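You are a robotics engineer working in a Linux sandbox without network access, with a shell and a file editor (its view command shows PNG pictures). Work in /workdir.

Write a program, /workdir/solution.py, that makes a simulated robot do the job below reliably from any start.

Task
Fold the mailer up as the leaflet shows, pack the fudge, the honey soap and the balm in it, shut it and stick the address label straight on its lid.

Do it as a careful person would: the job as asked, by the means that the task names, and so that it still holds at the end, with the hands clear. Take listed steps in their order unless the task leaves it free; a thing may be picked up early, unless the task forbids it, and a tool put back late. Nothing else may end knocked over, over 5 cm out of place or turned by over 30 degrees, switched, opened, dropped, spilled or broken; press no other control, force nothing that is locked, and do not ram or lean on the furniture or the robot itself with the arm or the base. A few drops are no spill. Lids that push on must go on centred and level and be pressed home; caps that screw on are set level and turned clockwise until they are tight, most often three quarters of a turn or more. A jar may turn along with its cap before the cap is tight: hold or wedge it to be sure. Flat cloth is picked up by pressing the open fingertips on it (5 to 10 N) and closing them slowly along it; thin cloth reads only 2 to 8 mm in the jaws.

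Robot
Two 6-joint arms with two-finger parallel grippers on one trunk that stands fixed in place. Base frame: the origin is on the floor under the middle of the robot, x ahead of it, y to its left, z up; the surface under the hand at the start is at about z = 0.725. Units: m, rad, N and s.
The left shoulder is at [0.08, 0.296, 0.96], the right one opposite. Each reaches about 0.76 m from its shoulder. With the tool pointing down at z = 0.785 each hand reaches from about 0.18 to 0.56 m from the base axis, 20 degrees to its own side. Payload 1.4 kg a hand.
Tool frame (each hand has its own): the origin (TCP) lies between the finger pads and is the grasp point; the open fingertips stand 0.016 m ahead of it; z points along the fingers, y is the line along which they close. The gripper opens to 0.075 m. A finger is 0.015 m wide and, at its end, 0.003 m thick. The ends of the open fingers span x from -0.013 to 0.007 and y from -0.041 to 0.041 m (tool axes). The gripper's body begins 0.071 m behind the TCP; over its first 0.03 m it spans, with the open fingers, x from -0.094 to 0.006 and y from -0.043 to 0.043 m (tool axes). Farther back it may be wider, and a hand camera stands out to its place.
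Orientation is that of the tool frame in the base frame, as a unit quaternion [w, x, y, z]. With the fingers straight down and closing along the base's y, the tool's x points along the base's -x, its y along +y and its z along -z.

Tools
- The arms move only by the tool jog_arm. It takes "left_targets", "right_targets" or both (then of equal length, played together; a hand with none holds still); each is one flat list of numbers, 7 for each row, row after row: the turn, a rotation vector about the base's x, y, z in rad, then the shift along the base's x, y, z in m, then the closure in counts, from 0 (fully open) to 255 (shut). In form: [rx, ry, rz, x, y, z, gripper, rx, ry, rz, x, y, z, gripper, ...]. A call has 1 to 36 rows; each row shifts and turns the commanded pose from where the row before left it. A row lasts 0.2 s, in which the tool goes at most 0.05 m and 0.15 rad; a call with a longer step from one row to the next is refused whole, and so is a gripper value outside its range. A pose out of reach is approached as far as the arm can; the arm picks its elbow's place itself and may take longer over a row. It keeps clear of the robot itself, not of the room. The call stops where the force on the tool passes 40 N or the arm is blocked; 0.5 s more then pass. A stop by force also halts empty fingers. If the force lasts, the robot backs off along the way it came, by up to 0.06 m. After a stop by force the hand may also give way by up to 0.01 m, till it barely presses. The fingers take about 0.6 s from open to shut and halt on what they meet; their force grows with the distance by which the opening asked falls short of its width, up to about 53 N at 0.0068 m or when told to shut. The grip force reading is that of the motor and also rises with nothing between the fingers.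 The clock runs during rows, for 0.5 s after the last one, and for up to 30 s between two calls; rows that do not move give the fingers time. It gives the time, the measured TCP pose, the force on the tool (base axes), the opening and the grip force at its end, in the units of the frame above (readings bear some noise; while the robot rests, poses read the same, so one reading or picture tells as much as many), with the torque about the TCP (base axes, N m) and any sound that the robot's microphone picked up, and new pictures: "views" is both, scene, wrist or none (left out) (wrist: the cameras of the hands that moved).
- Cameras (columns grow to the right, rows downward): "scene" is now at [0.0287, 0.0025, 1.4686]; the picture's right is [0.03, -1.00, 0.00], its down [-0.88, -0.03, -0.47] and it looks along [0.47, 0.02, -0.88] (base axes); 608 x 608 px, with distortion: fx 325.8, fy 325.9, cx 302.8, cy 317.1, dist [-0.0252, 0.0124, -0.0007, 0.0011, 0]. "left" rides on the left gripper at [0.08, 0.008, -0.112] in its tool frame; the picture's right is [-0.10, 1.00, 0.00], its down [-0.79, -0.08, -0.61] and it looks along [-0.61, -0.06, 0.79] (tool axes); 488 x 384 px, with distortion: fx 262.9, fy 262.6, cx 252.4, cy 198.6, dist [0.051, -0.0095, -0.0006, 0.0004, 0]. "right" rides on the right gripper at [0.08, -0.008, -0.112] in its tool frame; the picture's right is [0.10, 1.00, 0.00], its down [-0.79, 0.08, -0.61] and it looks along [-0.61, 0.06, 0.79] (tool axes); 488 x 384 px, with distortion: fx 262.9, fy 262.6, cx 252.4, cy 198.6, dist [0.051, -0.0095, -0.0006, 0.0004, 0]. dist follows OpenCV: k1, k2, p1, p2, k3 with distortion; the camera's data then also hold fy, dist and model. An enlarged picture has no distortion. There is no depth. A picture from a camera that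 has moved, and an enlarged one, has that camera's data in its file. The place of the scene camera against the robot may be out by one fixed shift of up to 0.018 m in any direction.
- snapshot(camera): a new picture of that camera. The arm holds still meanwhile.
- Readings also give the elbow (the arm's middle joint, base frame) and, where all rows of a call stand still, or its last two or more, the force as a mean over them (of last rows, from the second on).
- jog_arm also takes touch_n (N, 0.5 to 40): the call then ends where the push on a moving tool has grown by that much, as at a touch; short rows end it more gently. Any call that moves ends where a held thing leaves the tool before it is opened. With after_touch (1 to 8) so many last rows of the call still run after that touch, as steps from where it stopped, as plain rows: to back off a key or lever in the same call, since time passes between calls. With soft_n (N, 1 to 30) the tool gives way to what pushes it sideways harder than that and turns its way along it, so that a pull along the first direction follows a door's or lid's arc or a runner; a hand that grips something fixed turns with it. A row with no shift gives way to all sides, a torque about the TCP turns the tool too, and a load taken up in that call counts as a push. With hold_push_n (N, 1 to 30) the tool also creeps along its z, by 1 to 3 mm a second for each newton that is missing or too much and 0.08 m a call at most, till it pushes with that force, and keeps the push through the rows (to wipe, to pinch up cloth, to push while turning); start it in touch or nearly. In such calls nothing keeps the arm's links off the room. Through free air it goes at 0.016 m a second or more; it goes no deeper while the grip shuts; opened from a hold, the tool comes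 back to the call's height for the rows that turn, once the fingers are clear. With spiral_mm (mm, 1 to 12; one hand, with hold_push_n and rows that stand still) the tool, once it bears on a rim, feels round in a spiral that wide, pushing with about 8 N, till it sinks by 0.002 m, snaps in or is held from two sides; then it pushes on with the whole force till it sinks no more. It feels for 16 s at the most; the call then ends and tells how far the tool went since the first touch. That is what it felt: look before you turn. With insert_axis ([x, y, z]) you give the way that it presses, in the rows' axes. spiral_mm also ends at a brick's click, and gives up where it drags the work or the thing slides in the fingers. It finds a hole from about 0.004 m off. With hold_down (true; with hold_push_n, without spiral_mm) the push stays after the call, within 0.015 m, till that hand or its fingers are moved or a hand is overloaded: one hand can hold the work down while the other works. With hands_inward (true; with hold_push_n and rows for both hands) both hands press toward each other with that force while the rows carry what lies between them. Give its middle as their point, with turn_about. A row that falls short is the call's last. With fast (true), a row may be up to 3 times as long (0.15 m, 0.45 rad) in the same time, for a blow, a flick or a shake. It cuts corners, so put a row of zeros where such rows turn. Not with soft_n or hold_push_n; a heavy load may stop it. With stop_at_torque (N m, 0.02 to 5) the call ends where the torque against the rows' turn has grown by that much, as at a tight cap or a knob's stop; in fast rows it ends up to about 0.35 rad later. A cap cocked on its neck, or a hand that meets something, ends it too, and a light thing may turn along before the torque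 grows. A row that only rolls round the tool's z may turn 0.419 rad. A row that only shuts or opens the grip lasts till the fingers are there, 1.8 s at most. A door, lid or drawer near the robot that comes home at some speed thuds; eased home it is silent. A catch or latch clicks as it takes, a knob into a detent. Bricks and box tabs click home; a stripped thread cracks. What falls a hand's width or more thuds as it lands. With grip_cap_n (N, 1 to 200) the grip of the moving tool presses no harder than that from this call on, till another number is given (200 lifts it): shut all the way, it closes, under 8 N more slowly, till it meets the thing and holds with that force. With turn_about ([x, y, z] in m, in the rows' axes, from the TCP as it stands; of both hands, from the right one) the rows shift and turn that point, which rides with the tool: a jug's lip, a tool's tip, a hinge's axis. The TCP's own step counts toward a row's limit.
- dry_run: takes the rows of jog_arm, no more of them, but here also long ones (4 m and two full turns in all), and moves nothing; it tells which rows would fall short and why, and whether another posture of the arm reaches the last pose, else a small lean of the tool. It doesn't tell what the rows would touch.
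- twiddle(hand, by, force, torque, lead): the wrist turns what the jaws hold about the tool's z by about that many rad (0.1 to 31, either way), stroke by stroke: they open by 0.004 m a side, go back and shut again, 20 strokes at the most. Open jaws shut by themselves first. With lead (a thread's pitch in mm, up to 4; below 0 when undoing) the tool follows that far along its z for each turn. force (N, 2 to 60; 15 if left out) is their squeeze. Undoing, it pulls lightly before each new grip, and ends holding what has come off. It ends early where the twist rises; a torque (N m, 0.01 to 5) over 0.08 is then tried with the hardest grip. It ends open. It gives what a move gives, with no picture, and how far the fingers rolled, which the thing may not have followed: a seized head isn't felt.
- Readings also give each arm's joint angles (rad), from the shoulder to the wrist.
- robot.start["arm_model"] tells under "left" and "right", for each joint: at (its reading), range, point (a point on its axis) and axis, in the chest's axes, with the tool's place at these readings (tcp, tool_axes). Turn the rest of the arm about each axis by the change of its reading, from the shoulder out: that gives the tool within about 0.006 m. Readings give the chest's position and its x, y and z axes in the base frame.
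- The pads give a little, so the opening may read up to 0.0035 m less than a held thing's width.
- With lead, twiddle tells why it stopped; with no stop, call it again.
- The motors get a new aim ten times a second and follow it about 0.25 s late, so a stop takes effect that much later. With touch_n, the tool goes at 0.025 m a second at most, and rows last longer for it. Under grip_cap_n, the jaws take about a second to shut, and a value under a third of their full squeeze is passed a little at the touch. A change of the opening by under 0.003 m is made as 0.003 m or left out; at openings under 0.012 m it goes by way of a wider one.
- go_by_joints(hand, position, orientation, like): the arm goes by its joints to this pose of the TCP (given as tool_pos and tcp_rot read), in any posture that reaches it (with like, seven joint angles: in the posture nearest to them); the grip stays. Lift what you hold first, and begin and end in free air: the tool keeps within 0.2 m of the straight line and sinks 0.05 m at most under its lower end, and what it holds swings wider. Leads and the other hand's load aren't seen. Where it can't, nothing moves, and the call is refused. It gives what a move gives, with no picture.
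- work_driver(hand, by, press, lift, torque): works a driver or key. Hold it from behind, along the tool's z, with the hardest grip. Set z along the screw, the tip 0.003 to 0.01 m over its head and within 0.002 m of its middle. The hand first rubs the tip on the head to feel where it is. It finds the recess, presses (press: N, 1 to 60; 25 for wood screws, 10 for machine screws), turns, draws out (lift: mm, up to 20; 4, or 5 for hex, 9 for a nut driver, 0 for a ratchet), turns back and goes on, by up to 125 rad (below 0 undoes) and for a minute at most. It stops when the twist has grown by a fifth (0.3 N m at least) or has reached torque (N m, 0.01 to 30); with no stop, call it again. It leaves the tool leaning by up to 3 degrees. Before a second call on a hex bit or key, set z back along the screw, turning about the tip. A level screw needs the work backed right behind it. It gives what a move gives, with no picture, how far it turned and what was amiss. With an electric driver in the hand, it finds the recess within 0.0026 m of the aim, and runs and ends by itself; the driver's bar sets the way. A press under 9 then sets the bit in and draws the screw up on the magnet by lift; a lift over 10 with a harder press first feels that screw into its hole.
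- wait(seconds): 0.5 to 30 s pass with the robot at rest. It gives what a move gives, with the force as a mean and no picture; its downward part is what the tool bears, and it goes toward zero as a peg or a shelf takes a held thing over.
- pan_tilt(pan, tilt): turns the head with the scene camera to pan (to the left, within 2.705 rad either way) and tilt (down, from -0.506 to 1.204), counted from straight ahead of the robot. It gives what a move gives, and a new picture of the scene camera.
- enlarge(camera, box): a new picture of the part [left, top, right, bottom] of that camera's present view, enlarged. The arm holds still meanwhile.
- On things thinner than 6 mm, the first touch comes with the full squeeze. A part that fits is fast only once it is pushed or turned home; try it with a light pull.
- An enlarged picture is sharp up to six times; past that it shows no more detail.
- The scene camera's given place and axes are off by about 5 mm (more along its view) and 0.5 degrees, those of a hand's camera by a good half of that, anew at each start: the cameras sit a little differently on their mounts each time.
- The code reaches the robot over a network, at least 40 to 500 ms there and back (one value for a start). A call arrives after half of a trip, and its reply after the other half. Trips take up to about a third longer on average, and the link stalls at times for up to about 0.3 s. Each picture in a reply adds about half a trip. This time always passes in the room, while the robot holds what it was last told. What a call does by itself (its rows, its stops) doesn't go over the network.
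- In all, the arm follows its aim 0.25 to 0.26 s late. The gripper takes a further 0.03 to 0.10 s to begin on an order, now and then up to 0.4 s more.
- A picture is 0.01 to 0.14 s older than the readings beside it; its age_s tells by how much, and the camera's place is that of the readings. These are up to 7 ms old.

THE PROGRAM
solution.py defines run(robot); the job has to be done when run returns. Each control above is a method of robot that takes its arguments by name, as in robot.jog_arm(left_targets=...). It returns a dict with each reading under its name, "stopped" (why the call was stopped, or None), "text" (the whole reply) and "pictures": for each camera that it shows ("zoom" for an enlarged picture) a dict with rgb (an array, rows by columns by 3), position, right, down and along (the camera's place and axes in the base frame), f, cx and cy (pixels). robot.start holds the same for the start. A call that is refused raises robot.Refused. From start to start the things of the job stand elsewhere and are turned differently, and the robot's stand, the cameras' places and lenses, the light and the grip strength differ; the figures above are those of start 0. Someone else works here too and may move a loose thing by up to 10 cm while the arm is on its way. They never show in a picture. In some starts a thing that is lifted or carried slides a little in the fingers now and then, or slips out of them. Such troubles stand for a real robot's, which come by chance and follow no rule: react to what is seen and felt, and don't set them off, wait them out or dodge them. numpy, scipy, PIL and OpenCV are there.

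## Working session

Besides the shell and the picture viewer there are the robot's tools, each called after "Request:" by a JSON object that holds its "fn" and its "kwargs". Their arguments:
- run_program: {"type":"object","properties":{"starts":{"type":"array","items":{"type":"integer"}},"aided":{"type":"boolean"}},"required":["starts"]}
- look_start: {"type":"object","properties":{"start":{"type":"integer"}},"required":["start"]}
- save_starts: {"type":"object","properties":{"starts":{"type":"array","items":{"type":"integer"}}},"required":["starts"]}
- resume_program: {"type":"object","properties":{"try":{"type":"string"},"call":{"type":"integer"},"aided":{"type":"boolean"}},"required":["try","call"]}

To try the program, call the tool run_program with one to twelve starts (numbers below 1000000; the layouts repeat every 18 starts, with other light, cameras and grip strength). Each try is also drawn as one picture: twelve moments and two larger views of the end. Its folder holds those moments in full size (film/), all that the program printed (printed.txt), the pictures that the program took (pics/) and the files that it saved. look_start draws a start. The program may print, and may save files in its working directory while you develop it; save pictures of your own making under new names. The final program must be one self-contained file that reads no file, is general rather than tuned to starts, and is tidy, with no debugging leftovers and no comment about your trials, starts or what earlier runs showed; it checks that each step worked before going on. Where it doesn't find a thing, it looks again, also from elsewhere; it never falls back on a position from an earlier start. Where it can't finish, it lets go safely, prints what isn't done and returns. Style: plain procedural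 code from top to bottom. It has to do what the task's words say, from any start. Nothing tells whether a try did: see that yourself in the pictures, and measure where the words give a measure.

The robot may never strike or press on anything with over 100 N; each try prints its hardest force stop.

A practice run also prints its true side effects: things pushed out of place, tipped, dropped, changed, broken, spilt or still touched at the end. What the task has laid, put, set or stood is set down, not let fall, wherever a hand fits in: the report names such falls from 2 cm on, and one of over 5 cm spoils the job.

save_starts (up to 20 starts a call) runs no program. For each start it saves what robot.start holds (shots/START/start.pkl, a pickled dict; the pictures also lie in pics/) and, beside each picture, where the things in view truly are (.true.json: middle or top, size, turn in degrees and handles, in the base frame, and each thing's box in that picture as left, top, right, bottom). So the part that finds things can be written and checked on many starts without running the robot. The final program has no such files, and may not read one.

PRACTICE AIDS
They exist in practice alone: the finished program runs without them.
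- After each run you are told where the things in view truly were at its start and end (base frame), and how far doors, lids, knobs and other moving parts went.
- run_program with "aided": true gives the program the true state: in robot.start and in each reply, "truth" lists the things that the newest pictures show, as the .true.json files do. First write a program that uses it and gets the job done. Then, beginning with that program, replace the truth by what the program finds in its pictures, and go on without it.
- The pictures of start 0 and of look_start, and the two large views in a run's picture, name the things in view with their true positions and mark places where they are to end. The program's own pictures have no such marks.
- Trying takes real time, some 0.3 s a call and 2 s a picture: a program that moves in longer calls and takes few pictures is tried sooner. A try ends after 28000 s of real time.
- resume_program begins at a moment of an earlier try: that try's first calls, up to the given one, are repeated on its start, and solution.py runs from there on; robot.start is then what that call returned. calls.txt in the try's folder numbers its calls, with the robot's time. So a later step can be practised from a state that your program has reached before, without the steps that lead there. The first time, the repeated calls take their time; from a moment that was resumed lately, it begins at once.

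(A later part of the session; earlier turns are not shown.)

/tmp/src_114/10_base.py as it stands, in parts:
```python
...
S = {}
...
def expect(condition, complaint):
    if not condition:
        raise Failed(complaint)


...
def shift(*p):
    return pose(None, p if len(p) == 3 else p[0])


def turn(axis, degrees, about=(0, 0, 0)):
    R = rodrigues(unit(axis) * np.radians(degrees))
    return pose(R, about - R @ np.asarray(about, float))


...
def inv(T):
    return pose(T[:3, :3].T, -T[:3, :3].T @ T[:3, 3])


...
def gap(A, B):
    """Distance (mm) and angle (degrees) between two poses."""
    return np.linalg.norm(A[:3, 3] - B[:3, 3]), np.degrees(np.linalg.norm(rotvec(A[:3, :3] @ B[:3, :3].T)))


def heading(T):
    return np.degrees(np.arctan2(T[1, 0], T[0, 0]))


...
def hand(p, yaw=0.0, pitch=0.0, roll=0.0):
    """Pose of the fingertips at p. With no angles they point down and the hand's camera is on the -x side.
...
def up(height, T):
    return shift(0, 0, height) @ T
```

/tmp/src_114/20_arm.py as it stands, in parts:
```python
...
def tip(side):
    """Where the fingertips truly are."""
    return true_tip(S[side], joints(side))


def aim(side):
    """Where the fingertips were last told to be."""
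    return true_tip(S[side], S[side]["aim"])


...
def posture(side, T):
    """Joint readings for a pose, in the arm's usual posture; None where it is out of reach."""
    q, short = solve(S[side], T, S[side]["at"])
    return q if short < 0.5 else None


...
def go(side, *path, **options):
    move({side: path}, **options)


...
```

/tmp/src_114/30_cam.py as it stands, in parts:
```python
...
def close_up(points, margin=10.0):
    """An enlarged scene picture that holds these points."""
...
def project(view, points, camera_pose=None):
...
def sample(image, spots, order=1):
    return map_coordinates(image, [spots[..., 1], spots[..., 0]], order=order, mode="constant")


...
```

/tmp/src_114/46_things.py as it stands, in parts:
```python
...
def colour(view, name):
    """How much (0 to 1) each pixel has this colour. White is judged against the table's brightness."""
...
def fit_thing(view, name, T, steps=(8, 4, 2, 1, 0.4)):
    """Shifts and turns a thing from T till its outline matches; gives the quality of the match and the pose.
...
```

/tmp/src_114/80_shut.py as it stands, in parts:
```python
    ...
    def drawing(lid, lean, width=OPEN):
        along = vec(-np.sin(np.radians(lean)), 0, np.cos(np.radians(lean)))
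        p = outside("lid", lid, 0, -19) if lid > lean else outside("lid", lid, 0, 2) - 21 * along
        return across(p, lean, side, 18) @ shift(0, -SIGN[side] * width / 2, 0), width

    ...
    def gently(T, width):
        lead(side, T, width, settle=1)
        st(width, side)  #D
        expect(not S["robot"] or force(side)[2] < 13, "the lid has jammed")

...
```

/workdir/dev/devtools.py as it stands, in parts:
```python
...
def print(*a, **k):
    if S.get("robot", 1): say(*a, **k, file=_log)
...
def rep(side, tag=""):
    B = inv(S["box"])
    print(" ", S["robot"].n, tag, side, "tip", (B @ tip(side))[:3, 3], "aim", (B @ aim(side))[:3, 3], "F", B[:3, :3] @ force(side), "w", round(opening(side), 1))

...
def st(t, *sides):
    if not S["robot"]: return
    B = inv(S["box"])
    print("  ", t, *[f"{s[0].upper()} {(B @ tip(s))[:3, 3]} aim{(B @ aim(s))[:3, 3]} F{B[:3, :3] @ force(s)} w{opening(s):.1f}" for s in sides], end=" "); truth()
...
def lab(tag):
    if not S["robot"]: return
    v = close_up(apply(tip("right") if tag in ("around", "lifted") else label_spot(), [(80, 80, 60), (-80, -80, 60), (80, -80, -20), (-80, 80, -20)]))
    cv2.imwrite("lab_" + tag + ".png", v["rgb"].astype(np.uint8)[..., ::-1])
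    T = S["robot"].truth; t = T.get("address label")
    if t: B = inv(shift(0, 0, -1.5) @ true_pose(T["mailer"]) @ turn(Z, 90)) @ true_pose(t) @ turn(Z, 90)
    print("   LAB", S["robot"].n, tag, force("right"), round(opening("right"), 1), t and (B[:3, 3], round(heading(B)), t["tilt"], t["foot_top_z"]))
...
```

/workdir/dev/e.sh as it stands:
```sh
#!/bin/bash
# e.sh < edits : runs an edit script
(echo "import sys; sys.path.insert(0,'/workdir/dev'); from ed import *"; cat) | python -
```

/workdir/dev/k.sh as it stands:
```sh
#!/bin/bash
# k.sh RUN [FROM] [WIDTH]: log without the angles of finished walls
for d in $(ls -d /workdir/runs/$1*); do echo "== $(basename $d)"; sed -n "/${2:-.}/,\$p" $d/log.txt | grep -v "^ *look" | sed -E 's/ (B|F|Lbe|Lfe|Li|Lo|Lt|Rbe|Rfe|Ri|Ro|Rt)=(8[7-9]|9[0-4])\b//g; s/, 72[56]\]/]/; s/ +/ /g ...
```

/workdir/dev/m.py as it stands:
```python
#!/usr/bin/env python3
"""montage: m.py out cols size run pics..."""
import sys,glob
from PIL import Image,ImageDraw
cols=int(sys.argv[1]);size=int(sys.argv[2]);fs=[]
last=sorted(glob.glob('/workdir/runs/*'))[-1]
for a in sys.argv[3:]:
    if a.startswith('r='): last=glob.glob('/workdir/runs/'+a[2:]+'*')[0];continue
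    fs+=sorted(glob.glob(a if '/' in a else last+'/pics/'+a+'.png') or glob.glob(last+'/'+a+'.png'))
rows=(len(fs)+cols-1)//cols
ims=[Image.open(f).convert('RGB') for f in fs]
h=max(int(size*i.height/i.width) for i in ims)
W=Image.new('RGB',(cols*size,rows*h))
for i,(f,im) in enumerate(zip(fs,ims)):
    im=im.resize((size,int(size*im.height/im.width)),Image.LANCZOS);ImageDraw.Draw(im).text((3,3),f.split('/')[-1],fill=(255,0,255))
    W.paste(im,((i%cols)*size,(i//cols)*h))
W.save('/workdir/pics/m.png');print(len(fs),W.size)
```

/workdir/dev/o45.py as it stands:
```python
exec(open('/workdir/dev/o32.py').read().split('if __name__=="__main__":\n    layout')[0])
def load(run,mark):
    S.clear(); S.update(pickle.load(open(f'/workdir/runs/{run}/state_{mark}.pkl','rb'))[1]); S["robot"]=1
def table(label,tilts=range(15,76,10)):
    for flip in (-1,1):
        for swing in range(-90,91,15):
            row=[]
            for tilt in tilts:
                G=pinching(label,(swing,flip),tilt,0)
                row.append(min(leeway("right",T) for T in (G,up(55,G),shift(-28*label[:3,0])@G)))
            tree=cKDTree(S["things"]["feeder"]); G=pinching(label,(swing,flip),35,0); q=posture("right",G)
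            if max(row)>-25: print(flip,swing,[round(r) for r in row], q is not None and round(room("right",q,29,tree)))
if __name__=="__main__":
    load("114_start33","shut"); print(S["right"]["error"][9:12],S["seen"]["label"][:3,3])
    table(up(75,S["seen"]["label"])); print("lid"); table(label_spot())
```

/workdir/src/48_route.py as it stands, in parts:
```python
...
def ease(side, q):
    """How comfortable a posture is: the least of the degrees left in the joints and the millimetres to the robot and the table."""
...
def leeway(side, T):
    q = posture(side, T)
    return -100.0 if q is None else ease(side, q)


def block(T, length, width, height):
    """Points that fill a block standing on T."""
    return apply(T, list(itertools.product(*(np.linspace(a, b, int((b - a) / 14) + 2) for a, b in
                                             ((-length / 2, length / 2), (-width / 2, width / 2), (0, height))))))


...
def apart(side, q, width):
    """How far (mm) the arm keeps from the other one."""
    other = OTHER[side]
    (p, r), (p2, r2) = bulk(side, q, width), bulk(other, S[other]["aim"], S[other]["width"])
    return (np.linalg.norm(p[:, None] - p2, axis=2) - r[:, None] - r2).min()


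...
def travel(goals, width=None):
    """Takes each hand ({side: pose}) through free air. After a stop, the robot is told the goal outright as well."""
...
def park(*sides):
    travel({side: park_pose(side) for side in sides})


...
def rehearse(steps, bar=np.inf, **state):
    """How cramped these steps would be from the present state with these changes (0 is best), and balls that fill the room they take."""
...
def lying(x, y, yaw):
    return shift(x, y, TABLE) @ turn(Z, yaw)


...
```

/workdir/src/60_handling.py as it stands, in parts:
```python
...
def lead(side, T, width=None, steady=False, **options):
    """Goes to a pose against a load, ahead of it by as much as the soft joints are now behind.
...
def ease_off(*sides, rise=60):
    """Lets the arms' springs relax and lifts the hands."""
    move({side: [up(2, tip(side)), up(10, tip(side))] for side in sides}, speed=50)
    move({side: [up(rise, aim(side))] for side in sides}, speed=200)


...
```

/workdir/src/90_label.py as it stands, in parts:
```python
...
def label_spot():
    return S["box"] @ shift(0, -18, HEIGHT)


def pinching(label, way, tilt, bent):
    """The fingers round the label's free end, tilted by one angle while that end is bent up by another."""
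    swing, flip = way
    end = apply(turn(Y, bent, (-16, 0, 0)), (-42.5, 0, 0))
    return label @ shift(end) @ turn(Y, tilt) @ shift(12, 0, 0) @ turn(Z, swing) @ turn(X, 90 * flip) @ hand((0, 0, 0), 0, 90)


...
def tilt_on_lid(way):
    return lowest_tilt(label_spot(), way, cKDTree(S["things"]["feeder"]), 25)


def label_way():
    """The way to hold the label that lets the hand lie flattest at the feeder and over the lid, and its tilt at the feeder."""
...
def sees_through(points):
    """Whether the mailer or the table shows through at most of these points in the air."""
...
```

View /workdir/pics/m.png

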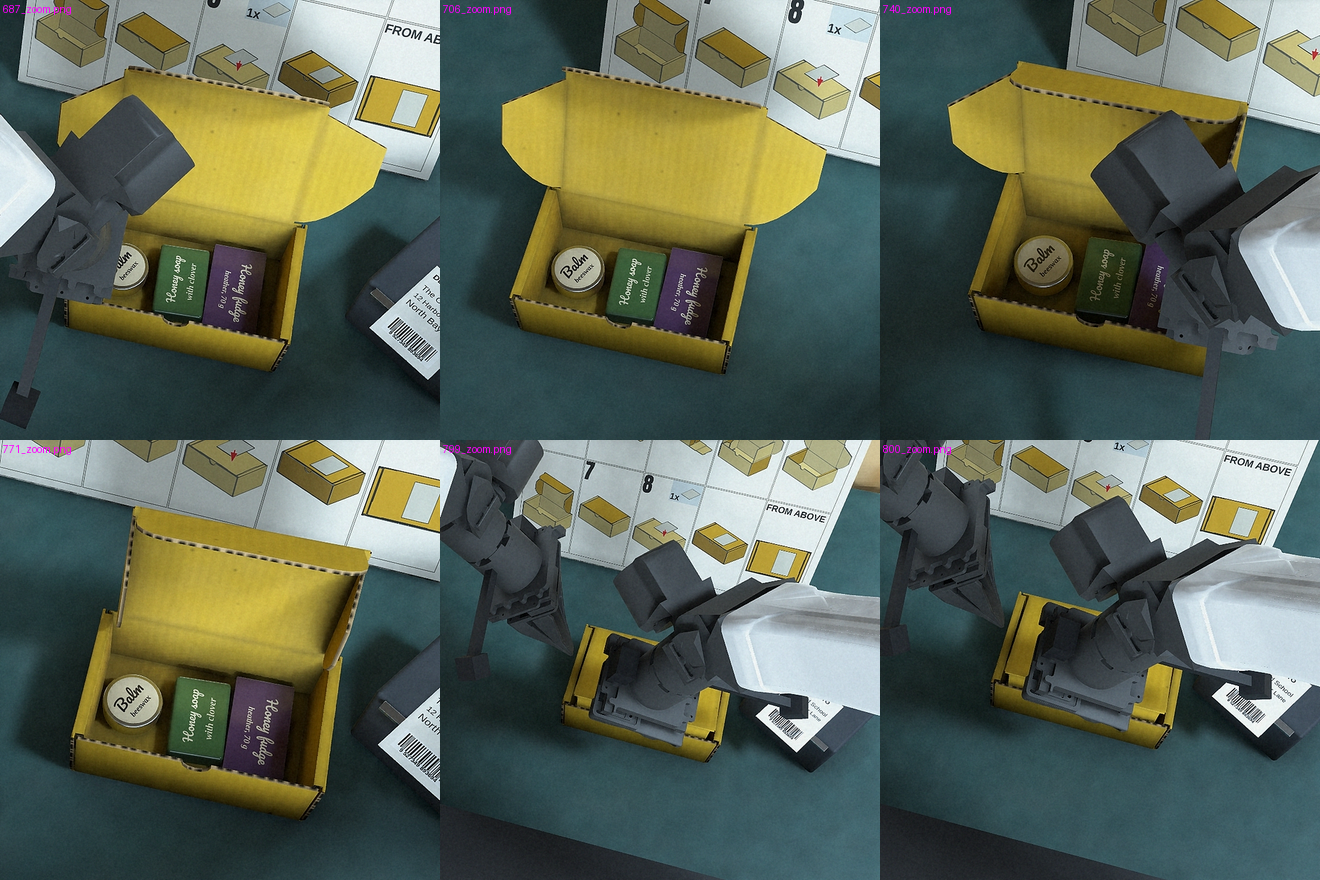

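```bash
cd /workdir && ls runs/115_start27/pics | grep png | tr '\n' ' '; echo; dev/k.sh 118 . 170 | head -22; python dev/m.py 3 440 r=115 look607 look614 look630 r=118 664_zoom 671_zoom 689_zoom
```

```text
570_zoom.png 571_scene.png 580_zoom.png 581_scene.png 582_zoom.png 584_left.png 590_left.png 598_zoom.png 599_zoom.png 600_scene.png 601_zoom.png 603_left.png 609_left.png 622_zoom.png 623_zoom.png 624_scene.png 625_zoom.png 627_left.png 633_zoom.png 634_zoom.png 642_zoom.png 643_scene.png 644_zoom.png 646_left.png 659_zoom.png 660_zoom.png 666_zoom.png 683_zoom.png 684_zoom.png 685_zoom.png 690_zoom.png 695_zoom.png 712_zoom.png 713_zoom.png 714_zoom.png 719_zoom.png 724_zoom.png 728_zoom.png 729_zoom.png 738_zoom.png 745_zoom.png 761_zoom.png 762_zoom.png 763_zoom.png 764_zoom.png 765_zoom.png 
== 118_start27
 wall L [-34.3 91.4 40.6] aim[-46.1 97.9 33. ] F[-2.1 1.1 12. ] w9.0 T 614 box[398, 14],-89,0 Lw=33 L=-25 Ri=86
 SEEN [399.3 10.5] 0.6 lw=35 l=-26
 around R [117. -47.8 193.1] aim[117.6 -48. 191.7] F[-1.4 -1.7 0.2] w58.9 T 616 box[398, 14],-89,0 Lw=33 L=-25 Ri=86 Rw=-1 T=-1
 pinched R [112.4 -47.2 192.4] aim[117.6 -48. 191.7] F[-3.6 -1.8 0.4] w3.6 T 617 box[399, 14],-88,0 Lw=33 L=-30 Rw=-1 T=40
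 45 R [98.1 -47. 196.6] aim[97.9 -48.9 195.6] F[4.9 1.8 3.1] w3.2 T 618 box[399, 14],-88,0 Lw=33 L=-25 Rw=-1 T=43
 65 R [83.9 -47.3 192.8] aim[81.8 -50.4 189.2] F[2.5 1.6 2.9] w3.1 T 619 box[399, 14],-88,0 Lw=33 L=-23 Rw=-1 T=61
 88 R [77.5 -48.8 182.1] aim[75.6 -51.3 174.9] F[-0.3 0.8 3.5] w3.1 T 620 box[399, 14],-88,0 Lw=33 L=-24 Rw=-1 T=84
 open R [70.4 -47.8 188. ] aim[66.2 -48. 182.3] F[3.8 0.9 0.6] w40.3 T 621 box[399, 14],-88,0 Lw=33 L=-20 Rw=-1 T=51
 84 R [61.4 -46.8 177.6] aim[54.3 -48.4 166.3] F[-0.4 -3. 3.5] w40.3 T 622 box[399, 14],-88,0 Lw=33 L=-21 Rw=-1 T=66
 98 R [59.1 -46.3 168.9] aim[47.9 -49.8 151. ] F[0.7 -0.1 5.6] w40.5 T 623 box[399, 14],-88,0 Lw=33 L=-20 Rw=-1 T=72
 108 R [60.7 -44.9 164.8] aim[43. -51.8 136.9] F[1.4 -1.1 7.2] w40.7 T 624 box[399, 14],-88,0 Lw=33 L=-21 Rw=-1 T=76
 117 R [61.5 -44.7 156.4] aim[38.3 -55.6 120.1] F[0.8 0.1 7.3] w40.9 T 625 box[399, 14],-88,0 Lw=33 L=-23 Rw=-1 T=96
 127 R [46.8 -53. 120. ] aim[35.3 -59.6 103.4] F[-0.9 -0.4 4.5] w40.3 T 626 box[399, 14],-88,0 L=-31 Ri=86 Rw=-1 T=149
 SEEN [400.2 10.3] 0.6 lw=36 l=-28 t=78
T 632 box[399, 14],-88,0 Lw=33 L=-27 Ri=86 T=65
 stands out tuck 16619 0.08
cpu 2.4 MARK tuck call 640 t 1236.4
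 place [388.1 126. 0. ] 2.9 staying 390.5 80 []
 SEEN [388.5 123.3] 0.2 lw=34 l=-26
T 649 box[385, 126],-89,0 Lw=33 L=-27 T=65
 wall L [-34. 91.8 41.3] aim[-47.9 95.8 35.4] F[-0.8 -0.5 8.9] w9.2 T 655 box[385, 124],-88,0 Lw=33 L=-26 Ri=86
6 (1320, 880)
```

View /workdir/pics/m.png

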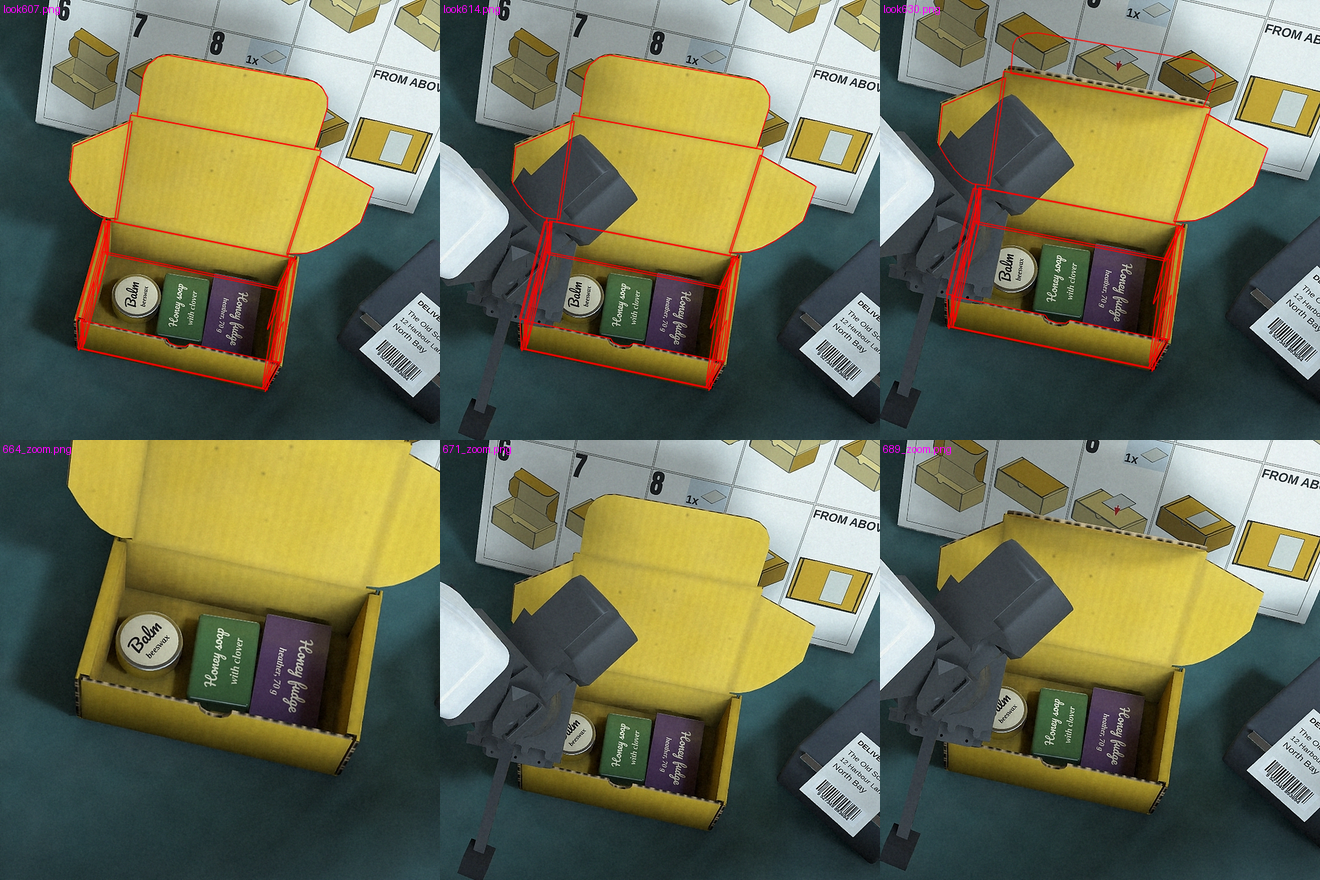

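```bash
cd /workdir && dev/e.sh <<'E'
cut('def sees_through(points):','    go("right", *[holding(s, 0)','''def slide_in_hand(T):
    """How far the held label, which should hang at T, has slid aside and turned in the fingers."""
    if not S["robot"]:
        return np.eye(4)
    view = close_up(block(T, 85, 60, 0), 8)
    behind = np.float32((view["yellow"] > 0.2) | (colour(view, "teal") > 0.5))
    expect(sample(behind, project(view, block(T, 60, 50, 0))).mean() < 0.8, "the hand holds no label")
    quality, seen = fit_thing(view, "label", T @ shift(0, 0, -75), (7, 4, 2, 1, 0.4))
    aside, angle = (inv(T) @ seen)[1, 3], heading(inv(T) @ seen)
    print("   slide", round(quality, 2), (inv(T) @ seen)[:2, 3], round(angle, 1), "through", sample(behind, project(view, block(T, 60, 50, 0))).mean())  #D
    return shift(0, aside, 0) @ turn(Z, angle) if quality > 0.35 and max(abs(aside), abs(angle)) < 25 else np.eye(4)


def lay_label(way):
    """Lays the label on the lid, far end first. The left hand pins it while the right one lets go."""
    def sloping(slope, height):
        return spot @ shift(42.5, 0, height) @ turn(Y, slope) @ shift(-42.5, 0, 0)

    def holding(slope, height):
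        return sloping(slope, height) @ turn(Y, tilt - slope, (-16, 0, 0)) @ grip

    spot, tilt, grip = label_spot(), tilt_on_lid(way), pinching(np.eye(4), way, 0, 0)
    expect(tilt < np.inf, "the lid is out of reach")
    droop = tilt + 7
    travel({"right": holding(droop, 20)})
    S["way"] = None
    for _ in range(2):
        lead("right", holding(droop, 10), settle=1)
        grip = inv(slide_in_hand(sloping(droop, 10))) @ grip
        lab("above")  #D
    lead("right", holding(droop, 6), settle=1)
''')
rep('''    for state in ((73, 22, 35.0), (76, 14, 40.0), (83, 8, 42.0)):
        gently(*drawing(*state))
    for lid in (90, 92):
        lead(side, *drawing(lid, 5, 42.0), settle=1)
        st(lid, side)  #D
''','''    for state in ((73, 22, 35.0), (76, 14, 40.0), (83, 8, 42.0), (90, 5, 42.0)):
        gently(*drawing(*state))
    lead(side, *drawing(92, 5, 42.0), settle=1)
''')
E
sed -n '/^def lay_label/,/^def press_label/p' src/90_label.py; V='(None,2)' python dev/build.py r 117_start33 shut 116_start24 shut 114_start19 shut 114_start28 shut
```

```text
def lay_label(way):
    """Lays the label on the lid, far end first. The left hand pins it while the right one lets go."""
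    def sloping(slope, height):
        return spot @ shift(42.5, 0, height) @ turn(Y, slope) @ shift(-42.5, 0, 0)

    def holding(slope, height):
        return sloping(slope, height) @ turn(Y, tilt - slope, (-16, 0, 0)) @ grip

    spot, tilt, grip = label_spot(), tilt_on_lid(way), pinching(np.eye(4), way, 0, 0)
    expect(tilt < np.inf, "the lid is out of reach")
    droop = tilt + 7
    travel({"right": holding(droop, 20)})
    S["way"] = None
    for _ in range(2):
        lead("right", holding(droop, 10), settle=1)
        grip = inv(slide_in_hand(sloping(droop, 10))) @ grip
        lab("above")  #D
    lead("right", holding(droop, 6), settle=1)
    go("right", *[holding(s, 0) for s in np.linspace(droop, 1, 5)], speed=25, settle=1)
    hold("left", spot @ hand((15, 5, 0), -60, 25), 8)
    lab("pinned")  #D
    go("right", 8.0, settle=2)
    go("right", shift(-25 * spot[:3, 0]) @ aim("right"), speed=20, settle=1)
    go("right", up(60, shift(-10 * spot[:3, 0]) @ aim("right")))
    park("right")
    ease_off("left", rise=5)
    lab("left")  #D


def press_label(spot):
resume 117_start33 call 679
resume 116_start24 call 729
resume 114_start19 call 592
resume 114_start28 call 626
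```

Request:
{"fn": "resume_program", "kwargs": {"try": "117_start33", "call": 679, "aided": true}}

```text
start 33: the program ran to its end; ended at 1468 s after 72 calls; force stops 0; side effects: none; picture: runs/121_start33/film.png
truly, at the start (base frame, m): mailer middle [0.299, 0.044, 0.726], turned -106.0 degrees; fudge middle [0.525, 0.278, 0.734], turned -86.0 degrees; mailer inside top [0.303, 0.043, 0.728], turned -106.0 degrees; honey soap middle [0.402, 0.307, 0.734], turned -36.0 degrees; balm middle [0.206, 0.425, 0.734], turned 22.0 degrees; address label middle [0.301, -0.318, 0.8], turned -57.0 degrees; mailer right outer wall middle [0.264, -0.076, 0.726], turned to -0.0 degrees (shut 90.0, open 0.0); mailer right front ear middle [0.184, -0.042, 0.726], turned to -0.0 degrees (shut 90.0, open 0.0); mailer front wall middle [0.215, 0.068, 0.726], turned to 0.0 degrees (shut 90.0, open 0.0); mailer right wall top middle [0.254, -0.11, 0.726], turned to 0.0 degrees (shut 90.0, open 0.0); mailer right back ear middle [0.35, -0.09, 0.726], turned to 0.0 degrees (shut 90.0, open 0.0); mailer back wall middle [0.384, 0.02, 0.726], turned to -0.0 degrees (shut 90.0, open 0.0); mailer right inner wall middle [0.245, -0.142, 0.726], turned to 0.0 degrees (shut 90.0, open 0.0); mailer left outer wall middle [0.334, 0.164, 0.726], turned to -0.0 degrees (shut 90.0, open 0.0); mailer left inner wall middle [0.353, 0.231, 0.726], turned to 0.0 degrees (shut 90.0, open 0.0); mailer left wall top middle [0.343, 0.198, 0.726], turned to 0.0 degrees (shut 90.0, open 0.0)
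truly, at the end (base frame, m): mailer middle [0.419, 0.022, 0.726], turned -83.0 degrees; address label middle [0.424, -0.005, 0.789], turned -84.0 degrees; label feeder middle [0.335, -0.296, 0.762], turned -57.0 degrees; mailer left wall top middle [0.407, 0.112, 0.79], turned to 86.2 degrees (shut 90.0, open 0.0); mailer left front ear middle [0.376, 0.108, 0.757], turned to 89.5 degrees (shut 90.0, open 0.0); mailer left outer wall middle [0.407, 0.115, 0.758], turned to 89.6 degrees (shut 90.0, open 0.0)
truly, parts that move: mailer right outer wall turns from 90 (shut) to 0 (open) degrees: -0 at the start, -0 to 89.6 on the way, 89.6 at the end; mailer right front ear turns from 90 (shut) to 0 (open) degrees: -0 at the start, -0 to 89.5 on the way, 89.5 at the end; mailer front wall turns from 90 (shut) to 0 (open) degrees: 0 at the start, 0 to 89.4 on the way, 89.4 at the end; mailer right wall top turns from 90 (shut) to 0 (open) degrees: 0 at the start, 0 to 92.2 on the way, 91.9 at the end; mailer right back ear turns from 90 (shut) to 0 (open) degrees: 0 at the start, 0 to 0 on the way, 0 at the end; mailer back wall turns from 90 (shut) to 0 (open) degrees: -0 at the start, -0 to 91.2 on the way, 91 at the end; mailer right inner wall turns from 90 (shut) to 0 (open) degrees: 0 at the start, 0 to 87.4 on the way, 87.4 at the end; mailer left outer wall turns from 90 (shut) to 0 (open) degrees: -0 at the start, -0 to 89.6 on the way, 89.6 at the end
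ALL DONE
```

Request:
{"fn": "resume_program", "kwargs": {"try": "114_start19", "call": 592, "aided": true}}

```text
start 19: the program ran to its end; ended at 1271 s after 132 calls; force stops 1, the hardest at 40 N; side effects: none; picture: runs/122_start19/film.png
truly, at the start (base frame, m): mailer middle [0.337, -0.008, 0.726], turned -115.0 degrees; fudge middle [0.491, 0.413, 0.734], turned 173.0 degrees; mailer inside top [0.341, -0.009, 0.728], turned -115.0 degrees; honey soap middle [0.326, 0.395, 0.734], turned 41.0 degrees; balm middle [0.422, 0.311, 0.734], turned -79.0 degrees; address label middle [0.413, -0.265, 0.8], turned -107.0 degrees; mailer front wall middle [0.258, 0.03, 0.726], turned to 0.0 degrees (shut 90.0, open 0.0); mailer right front ear middle [0.21, -0.075, 0.727], turned to -0.0 degrees (shut 90.0, open 0.0); mailer right outer wall middle [0.284, -0.121, 0.727], turned to 0.0 degrees (shut 90.0, open 0.0); mailer right wall top middle [0.269, -0.152, 0.727], turned to 0.0 degrees (shut 90.0, open 0.0); mailer back wall middle [0.417, -0.045, 0.726], turned to 0.0 degrees (shut 90.0, open 0.0); mailer left inner wall middle [0.42, 0.168, 0.727], turned to 0.0 degrees (shut 90.0, open 0.0); mailer right inner wall middle [0.255, -0.183, 0.727], turned to 0.0 degrees (shut 90.0, open 0.0); mailer right back ear middle [0.367, -0.149, 0.727], turned to 0.0 degrees (shut 90.0, open 0.0); mailer left front ear middle [0.308, 0.133, 0.727], turned to 0.0 degrees (shut 90.0, open 0.0); mailer left wall top middle [0.405, 0.137, 0.727], turned to 0.0 degrees (shut 90.0, open 0.0)
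truly, at the end (base frame, m): mailer middle [0.41, -0.002, 0.726], turned -88.0 degrees; fudge middle [0.415, -0.053, 0.737], turned -176.0 degrees; mailer inside top [0.414, -0.002, 0.728], turned -88.0 degrees; honey soap middle [0.416, -0.005, 0.737], turned 3.0 degrees; balm middle [0.413, 0.043, 0.737], turned -165.0 degrees; address label middle [0.41, -0.024, 0.789], turned -87.0 degrees; label feeder middle [0.451, -0.277, 0.762], turned -107.0 degrees
truly, parts that move: mailer front wall turns from 90 (shut) to 0 (open) degrees: 0 at the start, 0 to 141.2 on the way, 89.3 at the end; mailer right front ear turns from 90 (shut) to 0 (open) degrees: -0 at the start, -13.1 to 147.7 on the way, 89.5 at the end; mailer right outer wall turns from 90 (shut) to 0 (open) degrees: 0 at the start, -0.1 to 90.4 on the way, 89.6 at the end; mailer right wall top turns from 90 (shut) to 0 (open) degrees: 0 at the start, 0 to 99.3 on the way, 91.7 at the end; mailer back wall turns from 90 (shut) to 0 (open) degrees: 0 at the start, -0.1 to 152.7 on the way, 91 at the end; mailer left inner wall turns from 90 (shut) to 0 (open) degrees: 0 at the start, 0 to 110.4 on the way, 90.3 at the end; mailer right inner wall turns from 90 (shut) to 0 (open) degrees: 0 at the start, 0 to 97.6 on the way, 87.7 at the end; mailer right back ear turns from 90 (shut) to 0 (open) degrees: 0 at the start, -27.7 to 148.7 on the way, 89.5 at the end
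FAILED stick the label on stopped in row 3 (left hand): the force on the tool passed its limit at 40 N (the readings are from 
ALL DONE
```

```bash
cd /workdir && for r in 121 122; do echo == $r; grep -E "stands|place|drag|hover|LAB|slide|on lid|Could|MARK" runs/${r}_*/log.txt | cut -c1-200; done
```

```text
== 121
  place [418.1  12.9   5. ] 1.2 staying inf 72 [(1, ['best_place', 'rehearse', 'label_steps', 'label_way'], 40, 33)]
  drag {'left': (0, 70, -75, 30), 'right': (0, 70, -75, 30)} True 0.0 0.0
   hover label 0.71 [-3.  -0.6  4. ] 0.3 (30, 1) 45 35
   LAB 699 around [ 0.4 -0.7  0.9] 36.1 (array([-158.6, -315. ,   75.5]), 26, 0, [0.798, 0.801])
   LAB 702 lifted [ 0.3  0.9 -1.9] 0.5 (array([-160.3, -320.9,  113.5]), 24, 49, [0.805, 0.871])
   slide 0.53 [  2.3 -11.6] -6.0 through 0.2
   LAB 707 above [0.1 0.5 2.4] 0.5 (array([ 12.2, -39.8, 100.5]), -6, 41, [0.796, 0.855])
   slide 0.51 [-4.6  0. ] 0.0 through 0.0
   LAB 710 above [-1.6 -0.8  1.7] 0.5 (array([ 10.6, -28.5,  99.5]), -1, 41, [0.797, 0.852])
   LAB 716 pinned [ 0.5 -0.4  1.9] 0.5 (array([  4.6, -27.8,  72.5]), -1, 2, [0.788, 0.805])
   LAB 723 left [ 0.8 -1.5  0.6] 9.0 (array([  2.7, -27.5,  64.5]), -1, 2, [0.787, 0.791])
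   LAB 749 pressed [-0.2 -0.1 -0.1] 9.0 (array([  1.7, -27.4,  64.5]), -1, 2, [0.787, 0.791])
   on lid 0.84 [ 0.7 -7.7] -0.9
cpu 12.4 MARK label call 751 t 1466.6
== 122
  place [418.3  -1.3   5. ] 0.0 staying 1.3 72 []
  drag {'left': (0, 70, -75, 30), 'right': (0, 70, -45, 40)} True 0.0 12.908588690674765
   hover label 0.58 [-5.3 -2.8  2.7] 0.0 (-15, -1) 15 25
   LAB 613 around [-1.3 -0.3  0.7] 19.2 (array([  -6.1, -261.9,   75.5]), -19, 0, [0.799, 0.801])
   LAB 616 lifted [-0.2  0.1  0.2] 0.3 (array([  -9.2, -262.8,  122.5]), -19, 22, [0.832, 0.863])
   slide 0.68 [-2.4 -2.6] -0.0 through 0.0
   LAB 621 above [-0.8 -3.1  0.9] 0.3 (array([  3.2, -23.1,  97.5]), 1, 32, [0.8, 0.844])
   slide 0.68 [0.6 0.6] -0.0 through 0.0
   LAB 624 above [-0.7 -2.5  1.9] 0.3 (array([  5.3, -19.2,  97.5]), 1, 32, [0.8, 0.843])
   LAB 631 pinned [ 1.6 -2.4  1.4] 0.3 (array([  0.3, -21. ,  70.5]), 1, 2, [0.788, 0.801])
   LAB 639 left [-0.5 -0.4 -1.4] 8.6 (array([ -0.7, -21. ,  65.5]), 1, 2, [0.788, 0.793])
Could not stick the label on: stopped in row 3 (left hand): the force on the tool passed its limit at 40 N (the readings are from after the stop) (hand on the other arm); the commanded pose is now the
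   on lid 0.87 [-1.4 -2.4] 0.6
   LAB 722 pressed [ 0.2 -0.5  0.2] 26.6 (array([ -0.8, -22. ,  64.5]), 1, 2, [0.788, 0.791])
   on lid 0.87 [-1.4 -2. ] -0.0
cpu 9.0 MARK label call 724 t 1270.2
```

```bash
cd /workdir && dev/k.sh 122 . 260 | head -30; grep -n "" runs/122_start19/calls.txt | sed -n '/^6[5-9][0-9]:/p' | cut -c1-150 | head -50; python dev/m.py 3 440 r=121 lab_above r=122 lab_left failed_label0
```

```text
== 122_start19
 place [418.3 -1.3 5. ] 0.0 staying 1.3 72 []
 drag {'left': (0, 70, -75, 30), 'right': (0, 70, -45, 40)} True 0.0 12.908588690674765
 SEEN [420.1 1.6] 3.4 lw=100 l=94 rw=93
T 606 box[410, -3],-88,0
 found label [428.5 -259.1] -16 0.9
 hover label 0.58 [-5.3 -2.8 2.7] 0.0 (-15, -1) 15 25
 LAB 613 around [-1.3 -0.3 0.7] 19.2 (array([-6.1, -261.9, 75.5]), -19, 0, [0.799, 0.801])
 LAB 616 lifted [-0.2 0.1 0.2] 0.3 (array([-9.2, -262.8, 122.5]), -19, 22, [0.832, 0.863])
 slide 0.68 [-2.4 -2.6] -0.0 through 0.0
 LAB 621 above [-0.8 -3.1 0.9] 0.3 (array([3.2, -23.1, 97.5]), 1, 32, [0.8, 0.844])
 slide 0.68 [0.6 0.6] -0.0 through 0.0
 LAB 624 above [-0.7 -2.5 1.9] 0.3 (array([5.3, -19.2, 97.5]), 1, 32, [0.8, 0.843])
 LAB 631 pinned [1.6 -2.4 1.4] 0.3 (array([0.3, -21. , 70.5]), 1, 2, [0.788, 0.801])
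 detour right (0, 70, 60) (0, 1) -10 -11
 [SHORT] 635 right row 5 (row 5: the arm would meet the other arm; short by 0.029 m and 0.105 rad)
 LAB 639 left [-0.5 -0.4 -1.4] 8.6 (array([-0.7, -21. , 65.5]), 1, 2, [0.788, 0.793])
 [SHORT] 644 left row 1 (row 1: the arm would meet the other arm; short by 0.012 m and 0.0 rad)
 [SHORT] 645 left row 1 (row 1: the arm would meet the other arm; short by 0.007 m and 0.0 rad)
 [SHORT] 652 left row 1 (row 1: the arm would meet the other arm; short by 0.005 m and 0.017 rad)
 [SHORT] 672 left row 2 (row 2: the arm would meet the other arm; short by 0.004 m and 0.0 rad)
 [SHORT] 673 left row 1 (row 1: the arm would meet the other arm; short by 0.006 m and 0.017 rad)
 [stop] 680 stopped in row 3 (left hand): the force on the tool passed its limit at 40 N (the readings are from after the stop) (hand on the other arm); the comma
Could not stick the label on: stopped in row 3 (left hand): the force on the tool passed its limit at 40 N (the readings are from after the stop) (hand on the other arm); the commanded pose is now the measured one.
T 681 box[410, -3],-88,0 Lw=97 L=91 T=88
 SEEN stock [419.9 1.6] 3.4 lw=100 l=96 rw=93
T 693 box[410, -3],-88,0
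 on lid 0.87 [-1.4 -2.4] 0.6
 LAB 722 pressed [0.2 -0.5 0.2] 26.6 (array([-0.8, -22. , 64.5]), 1, 2, [0.788, 0.791])
 on lid 0.87 [-1.4 -2. ] -0.0
650:650 1176.3 s jog_arm
651:651 1177.2 s jog_arm
652:652 1178.4 s jog_arm
653:653 1179.7 s jog_arm
654:654 1180.9 s jog_arm
655:655 1182.1 s jog_arm
656:656 1183.2 s jog_arm
657:657 1184.4 s jog_arm
658:658 1185.9 s jog_arm
659:659 1187.1 s jog_arm
660:660 1188.4 s jog_arm
661:661 1189.6 s jog_arm
662:662 1190.9 s jog_arm
663:663 1192.1 s jog_arm
664:664 1193.6 s jog_arm
665:665 1195.0 s jog_arm
666:666 1196.3 s jog_arm
667:667 1197.5 s jog_arm
668:668 1198.8 s jog_arm
669:669 1200.0 s jog_arm
670:670 1201.3 s jog_arm
671:671 1202.4 s jog_arm
672:672 1203.2 s jog_arm
673:673 1204.5 s jog_arm
674:674 1205.7 s jog_arm
675:675 1207.0 s jog_arm
676:676 1208.2 s jog_arm
677:677 1209.5 s jog_arm
678:678 1210.5 s jog_arm
679:679 1211.7 s jog_arm
680:680 1211.8 s enlarge
681:681 1212.0 s enlarge
682:682 1212.9 s jog_arm
683:683 1214.2 s jog_arm
684:684 1216.2 s jog_arm
685:685 1217.1 s jog_arm
686:686 1218.3 s jog_arm
687:687 1220.4 s jog_arm
688:688 1224.3 s jog_arm
689:689 1225.2 s go_by_joints
690:690 1229.1 s jog_arm
691:691 1229.9 s go_by_joints
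692:692 1230.0 s enlarge
693:693 1230.5 s enlarge
694:694 1234.7 s jog_arm
695:695 1236.0 s jog_arm
696:696 1237.4 s jog_arm
697:697 1238.7 s jog_arm
698:698 1239.7 s jog_arm
699:699 1241.0 s jog_arm
3 (1320, 440)
```

View /workdir/pics/m.png

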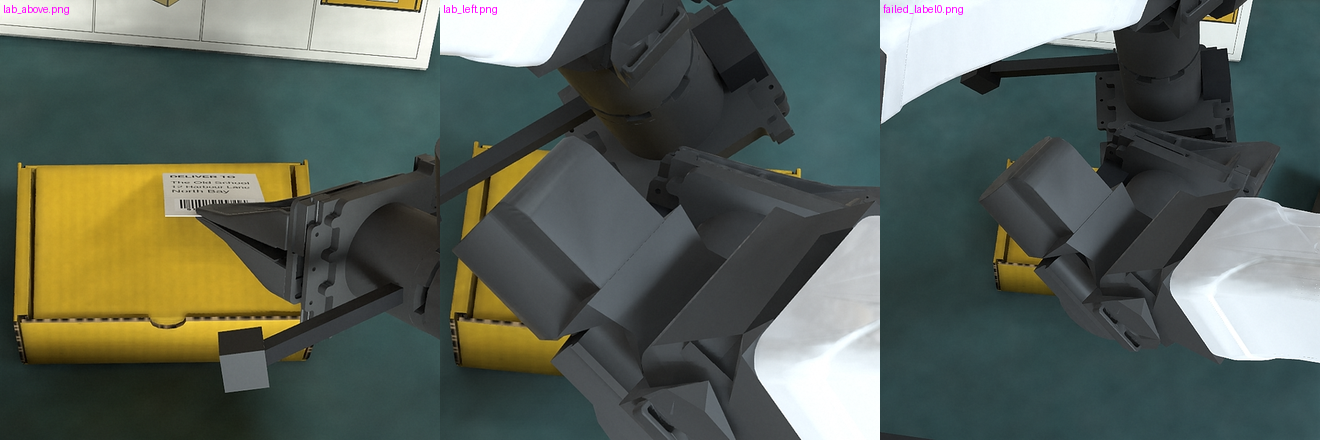

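```bash
cd /workdir && cat > dev/o47.py <<'E'
exec(open('/workdir/dev/o45.py').read().split('if __name__=="__main__":\n    load')[0])
for run,box in (("114_start19",(420,1.6,3.4)),("114_start19",(370,-18,0)),("117_start33",(419,20,7)),("116_start24",(408,15,-4.5)),("114_start28",(370,-18,0))):
    load(run,"shut"); S["box"]=lying(*box); spot=label_spot()
    way,_=label_way(); tilt=tilt_on_lid(way)
    G=pinching(spot,way,tilt,tilt); S["right"].update(aim=posture("right",G),width=0.)
    print(run,way,tilt,(S["left"]["error"]-S["right"]["error"])[9:12].round())
    for u in (15,28):
      for yaw in (-60,-90,-110,-130):
        row=[]
        for pitch,roll in ((25,0),(40,0),(25,-15),(25,15),(40,-20),(40,20)):
            T=spot@hand((u,5,0),yaw,pitch,roll); q=posture("left",T)
            row.append("   -   " if q is None else f"{apart('left',q,0):3.0f}/{min(ease('left',q),leeway('left',up(80,T))):3.0f}")
        print("  ",u,yaw," ".join(row))
E
python dev/o47.py
```

```text
114_start19 (-15, -1) 25 [10. -1. -3.]
   15 -60  -8/ 51 -11/ 62   9/ 41  -0/ 57  17/ 51 -24/ 58
   15 -90  17/ 40  11/ 55  24/ 14  -2/ 60  25/ 21  -8/ 56
   15 -110  22/ 28  24/ 37  25/-100   3/ 55    -     -3/ 58
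   15 -130  23/ 13  26/  9    -      4/ 35    -      8/ 38
   28 -60  -7/ 49  -4/ 65  19/ 38  -6/ 56  29/ 51 -28/ 61
   28 -90  29/ 38  24/ 55  37/  9  11/ 59  38/ 17   4/ 58
   28 -110  33/ 25  36/ 34    -     15/ 53    -      9/ 58
   28 -130  35/  9  38/  4    -     14/ 34    -     18/ 37
114_start19 (0, -1) 40 [10. -1. -3.]
   15 -60  -8/ 54 -11/ 56   7/ 46 -13/ 59   6/ 52 -39/ 53
   15 -90  -1/ 45  -3/ 56  21/ 22 -16/ 62  22/ 29 -15/ 49
   15 -110  -0/ 33   8/ 43  22/  3 -18/ 58  24/-100 -14/ 54
   15 -130   3/ 20  16/ 18    -    -15/ 38    -     -9/ 41
   28 -60  -1/ 53  -1/ 58  20/ 44  -6/ 58  18/ 52 -27/ 55
   28 -90  12/ 43  10/ 56  33/ 19  -8/ 61  35/ 26 -14/ 52
   28 -110  11/ 31  20/ 41  34/-100 -14/ 57  36/-100 -10/ 57
   28 -130   7/ 17  26/ 14    -     -9/ 37    -     -2/ 39
117_start33 (30, 1) 35 [20. -0. -0.]
   15 -60  21/ 52  18/ 60  27/ 44   3/ 57  26/ 53  -4/ 57
   15 -90  20/ 43  24/ 57  29/ 19  -2/ 61  31/ 28   8/ 53
   15 -110  16/ 31  28/ 42  30/-100   2/ 57  34/-100  20/ 58
   15 -130  25/ 17  31/ 16    -     19/ 39    -     24/ 42
   28 -60  33/ 51  29/ 63  40/ 42  11/ 56  39/ 53   5/ 60
   28 -90  31/ 41  37/ 57  42/ 16   7/ 60  44/ 24  13/ 56
   28 -110  24/ 29  40/ 39  43/-100   5/ 55  47/-100  30/ 60
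   28 -130  31/ 14  44/ 12    -     28/ 38    -     35/ 41
116_start24 (15, -1) 25 [13.  3. -4.]
   15 -60  15/ 47   8/ 64  20/ 33  -5/ 57  21/ 48  -8/ 56
   15 -90  20/ 34  21/ 49  22/  3   6/ 57  23/  4  -1/ 57
   15 -110  22/ 21  23/ 24    -      9/ 49    -     10/ 53
   15 -130  23/  5  24/-100    -     12/ 25    -     23/ 26
   28 -60  28/ 45  20/ 68  33/ 30   6/ 56  33/ 47   5/ 59
   28 -90  32/ 32  33/ 47  34/-100  16/ 55  35/-100  12/ 60
   28 -110  34/ 17  35/ 21    -     17/ 48    -     20/ 52
   28 -130  35/-100  36/-100    -     18/ 24    -     31/ 25
114_start28 (0, -1) 35 [40.  6. -5.]
   15 -60 -15/ 54 -11/ 59   6/ 46 -11/ 59   3/ 56 -45/ 57
   15 -90  -5/ 45  -4/ 60  17/ 22 -18/ 63  18/ 30 -18/ 53
   15 -110   1/ 34   9/ 44  18/-100 -12/ 59  19/-100 -14/ 57
   15 -130   1/ 20  14/ 18    -     -8/ 40    -    -11/ 43
   28 -60  -6/ 53  -6/ 62  18/ 44  -5/ 58  15/ 55 -34/ 59
   28 -90   8/ 43   8/ 59  29/ 19 -12/ 62  30/ 27  -9/ 55
   28 -110  10/ 32  19/ 42  29/-100 -10/ 57  31/-100  -6/ 60
   28 -130   8/ 17  25/ 15    -     -6/ 38    -     -2/ 41
```

```bash
cd /workdir && dev/e.sh <<'E'
rep('hand((15, 5, 0), -60, 25), 8)','hand((24, 3, 0), -75, 32, -18), 8)')
rep('''    go("right", up(60, shift(-10 * spot[:3, 0]) @ aim("right")))
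    park("right")
    ease_off("left", rise=5)
''','''    ease_off("left", rise=20)
    park("left")
    go("right", up(60, shift(-10 * spot[:3, 0]) @ aim("right")))
    park("right")
''')
rep('''            if rehearse(label_steps)[0] > 40:''','''            if rehearse(label_steps, box=S["box"])[0] > 40:''')
rep('''                arm.update(aim=q, sent=T, lost=False)
''','''                arm.update(aim=q, sent=T, lost=False)
        expect(gap(tip(side), goal)[0] < 30, f"the {side} hand did not get to {np.round(goal[:3, 3])}")
''')
E
V='(None,2)' python dev/build.py a
```

```text
(no output)
```

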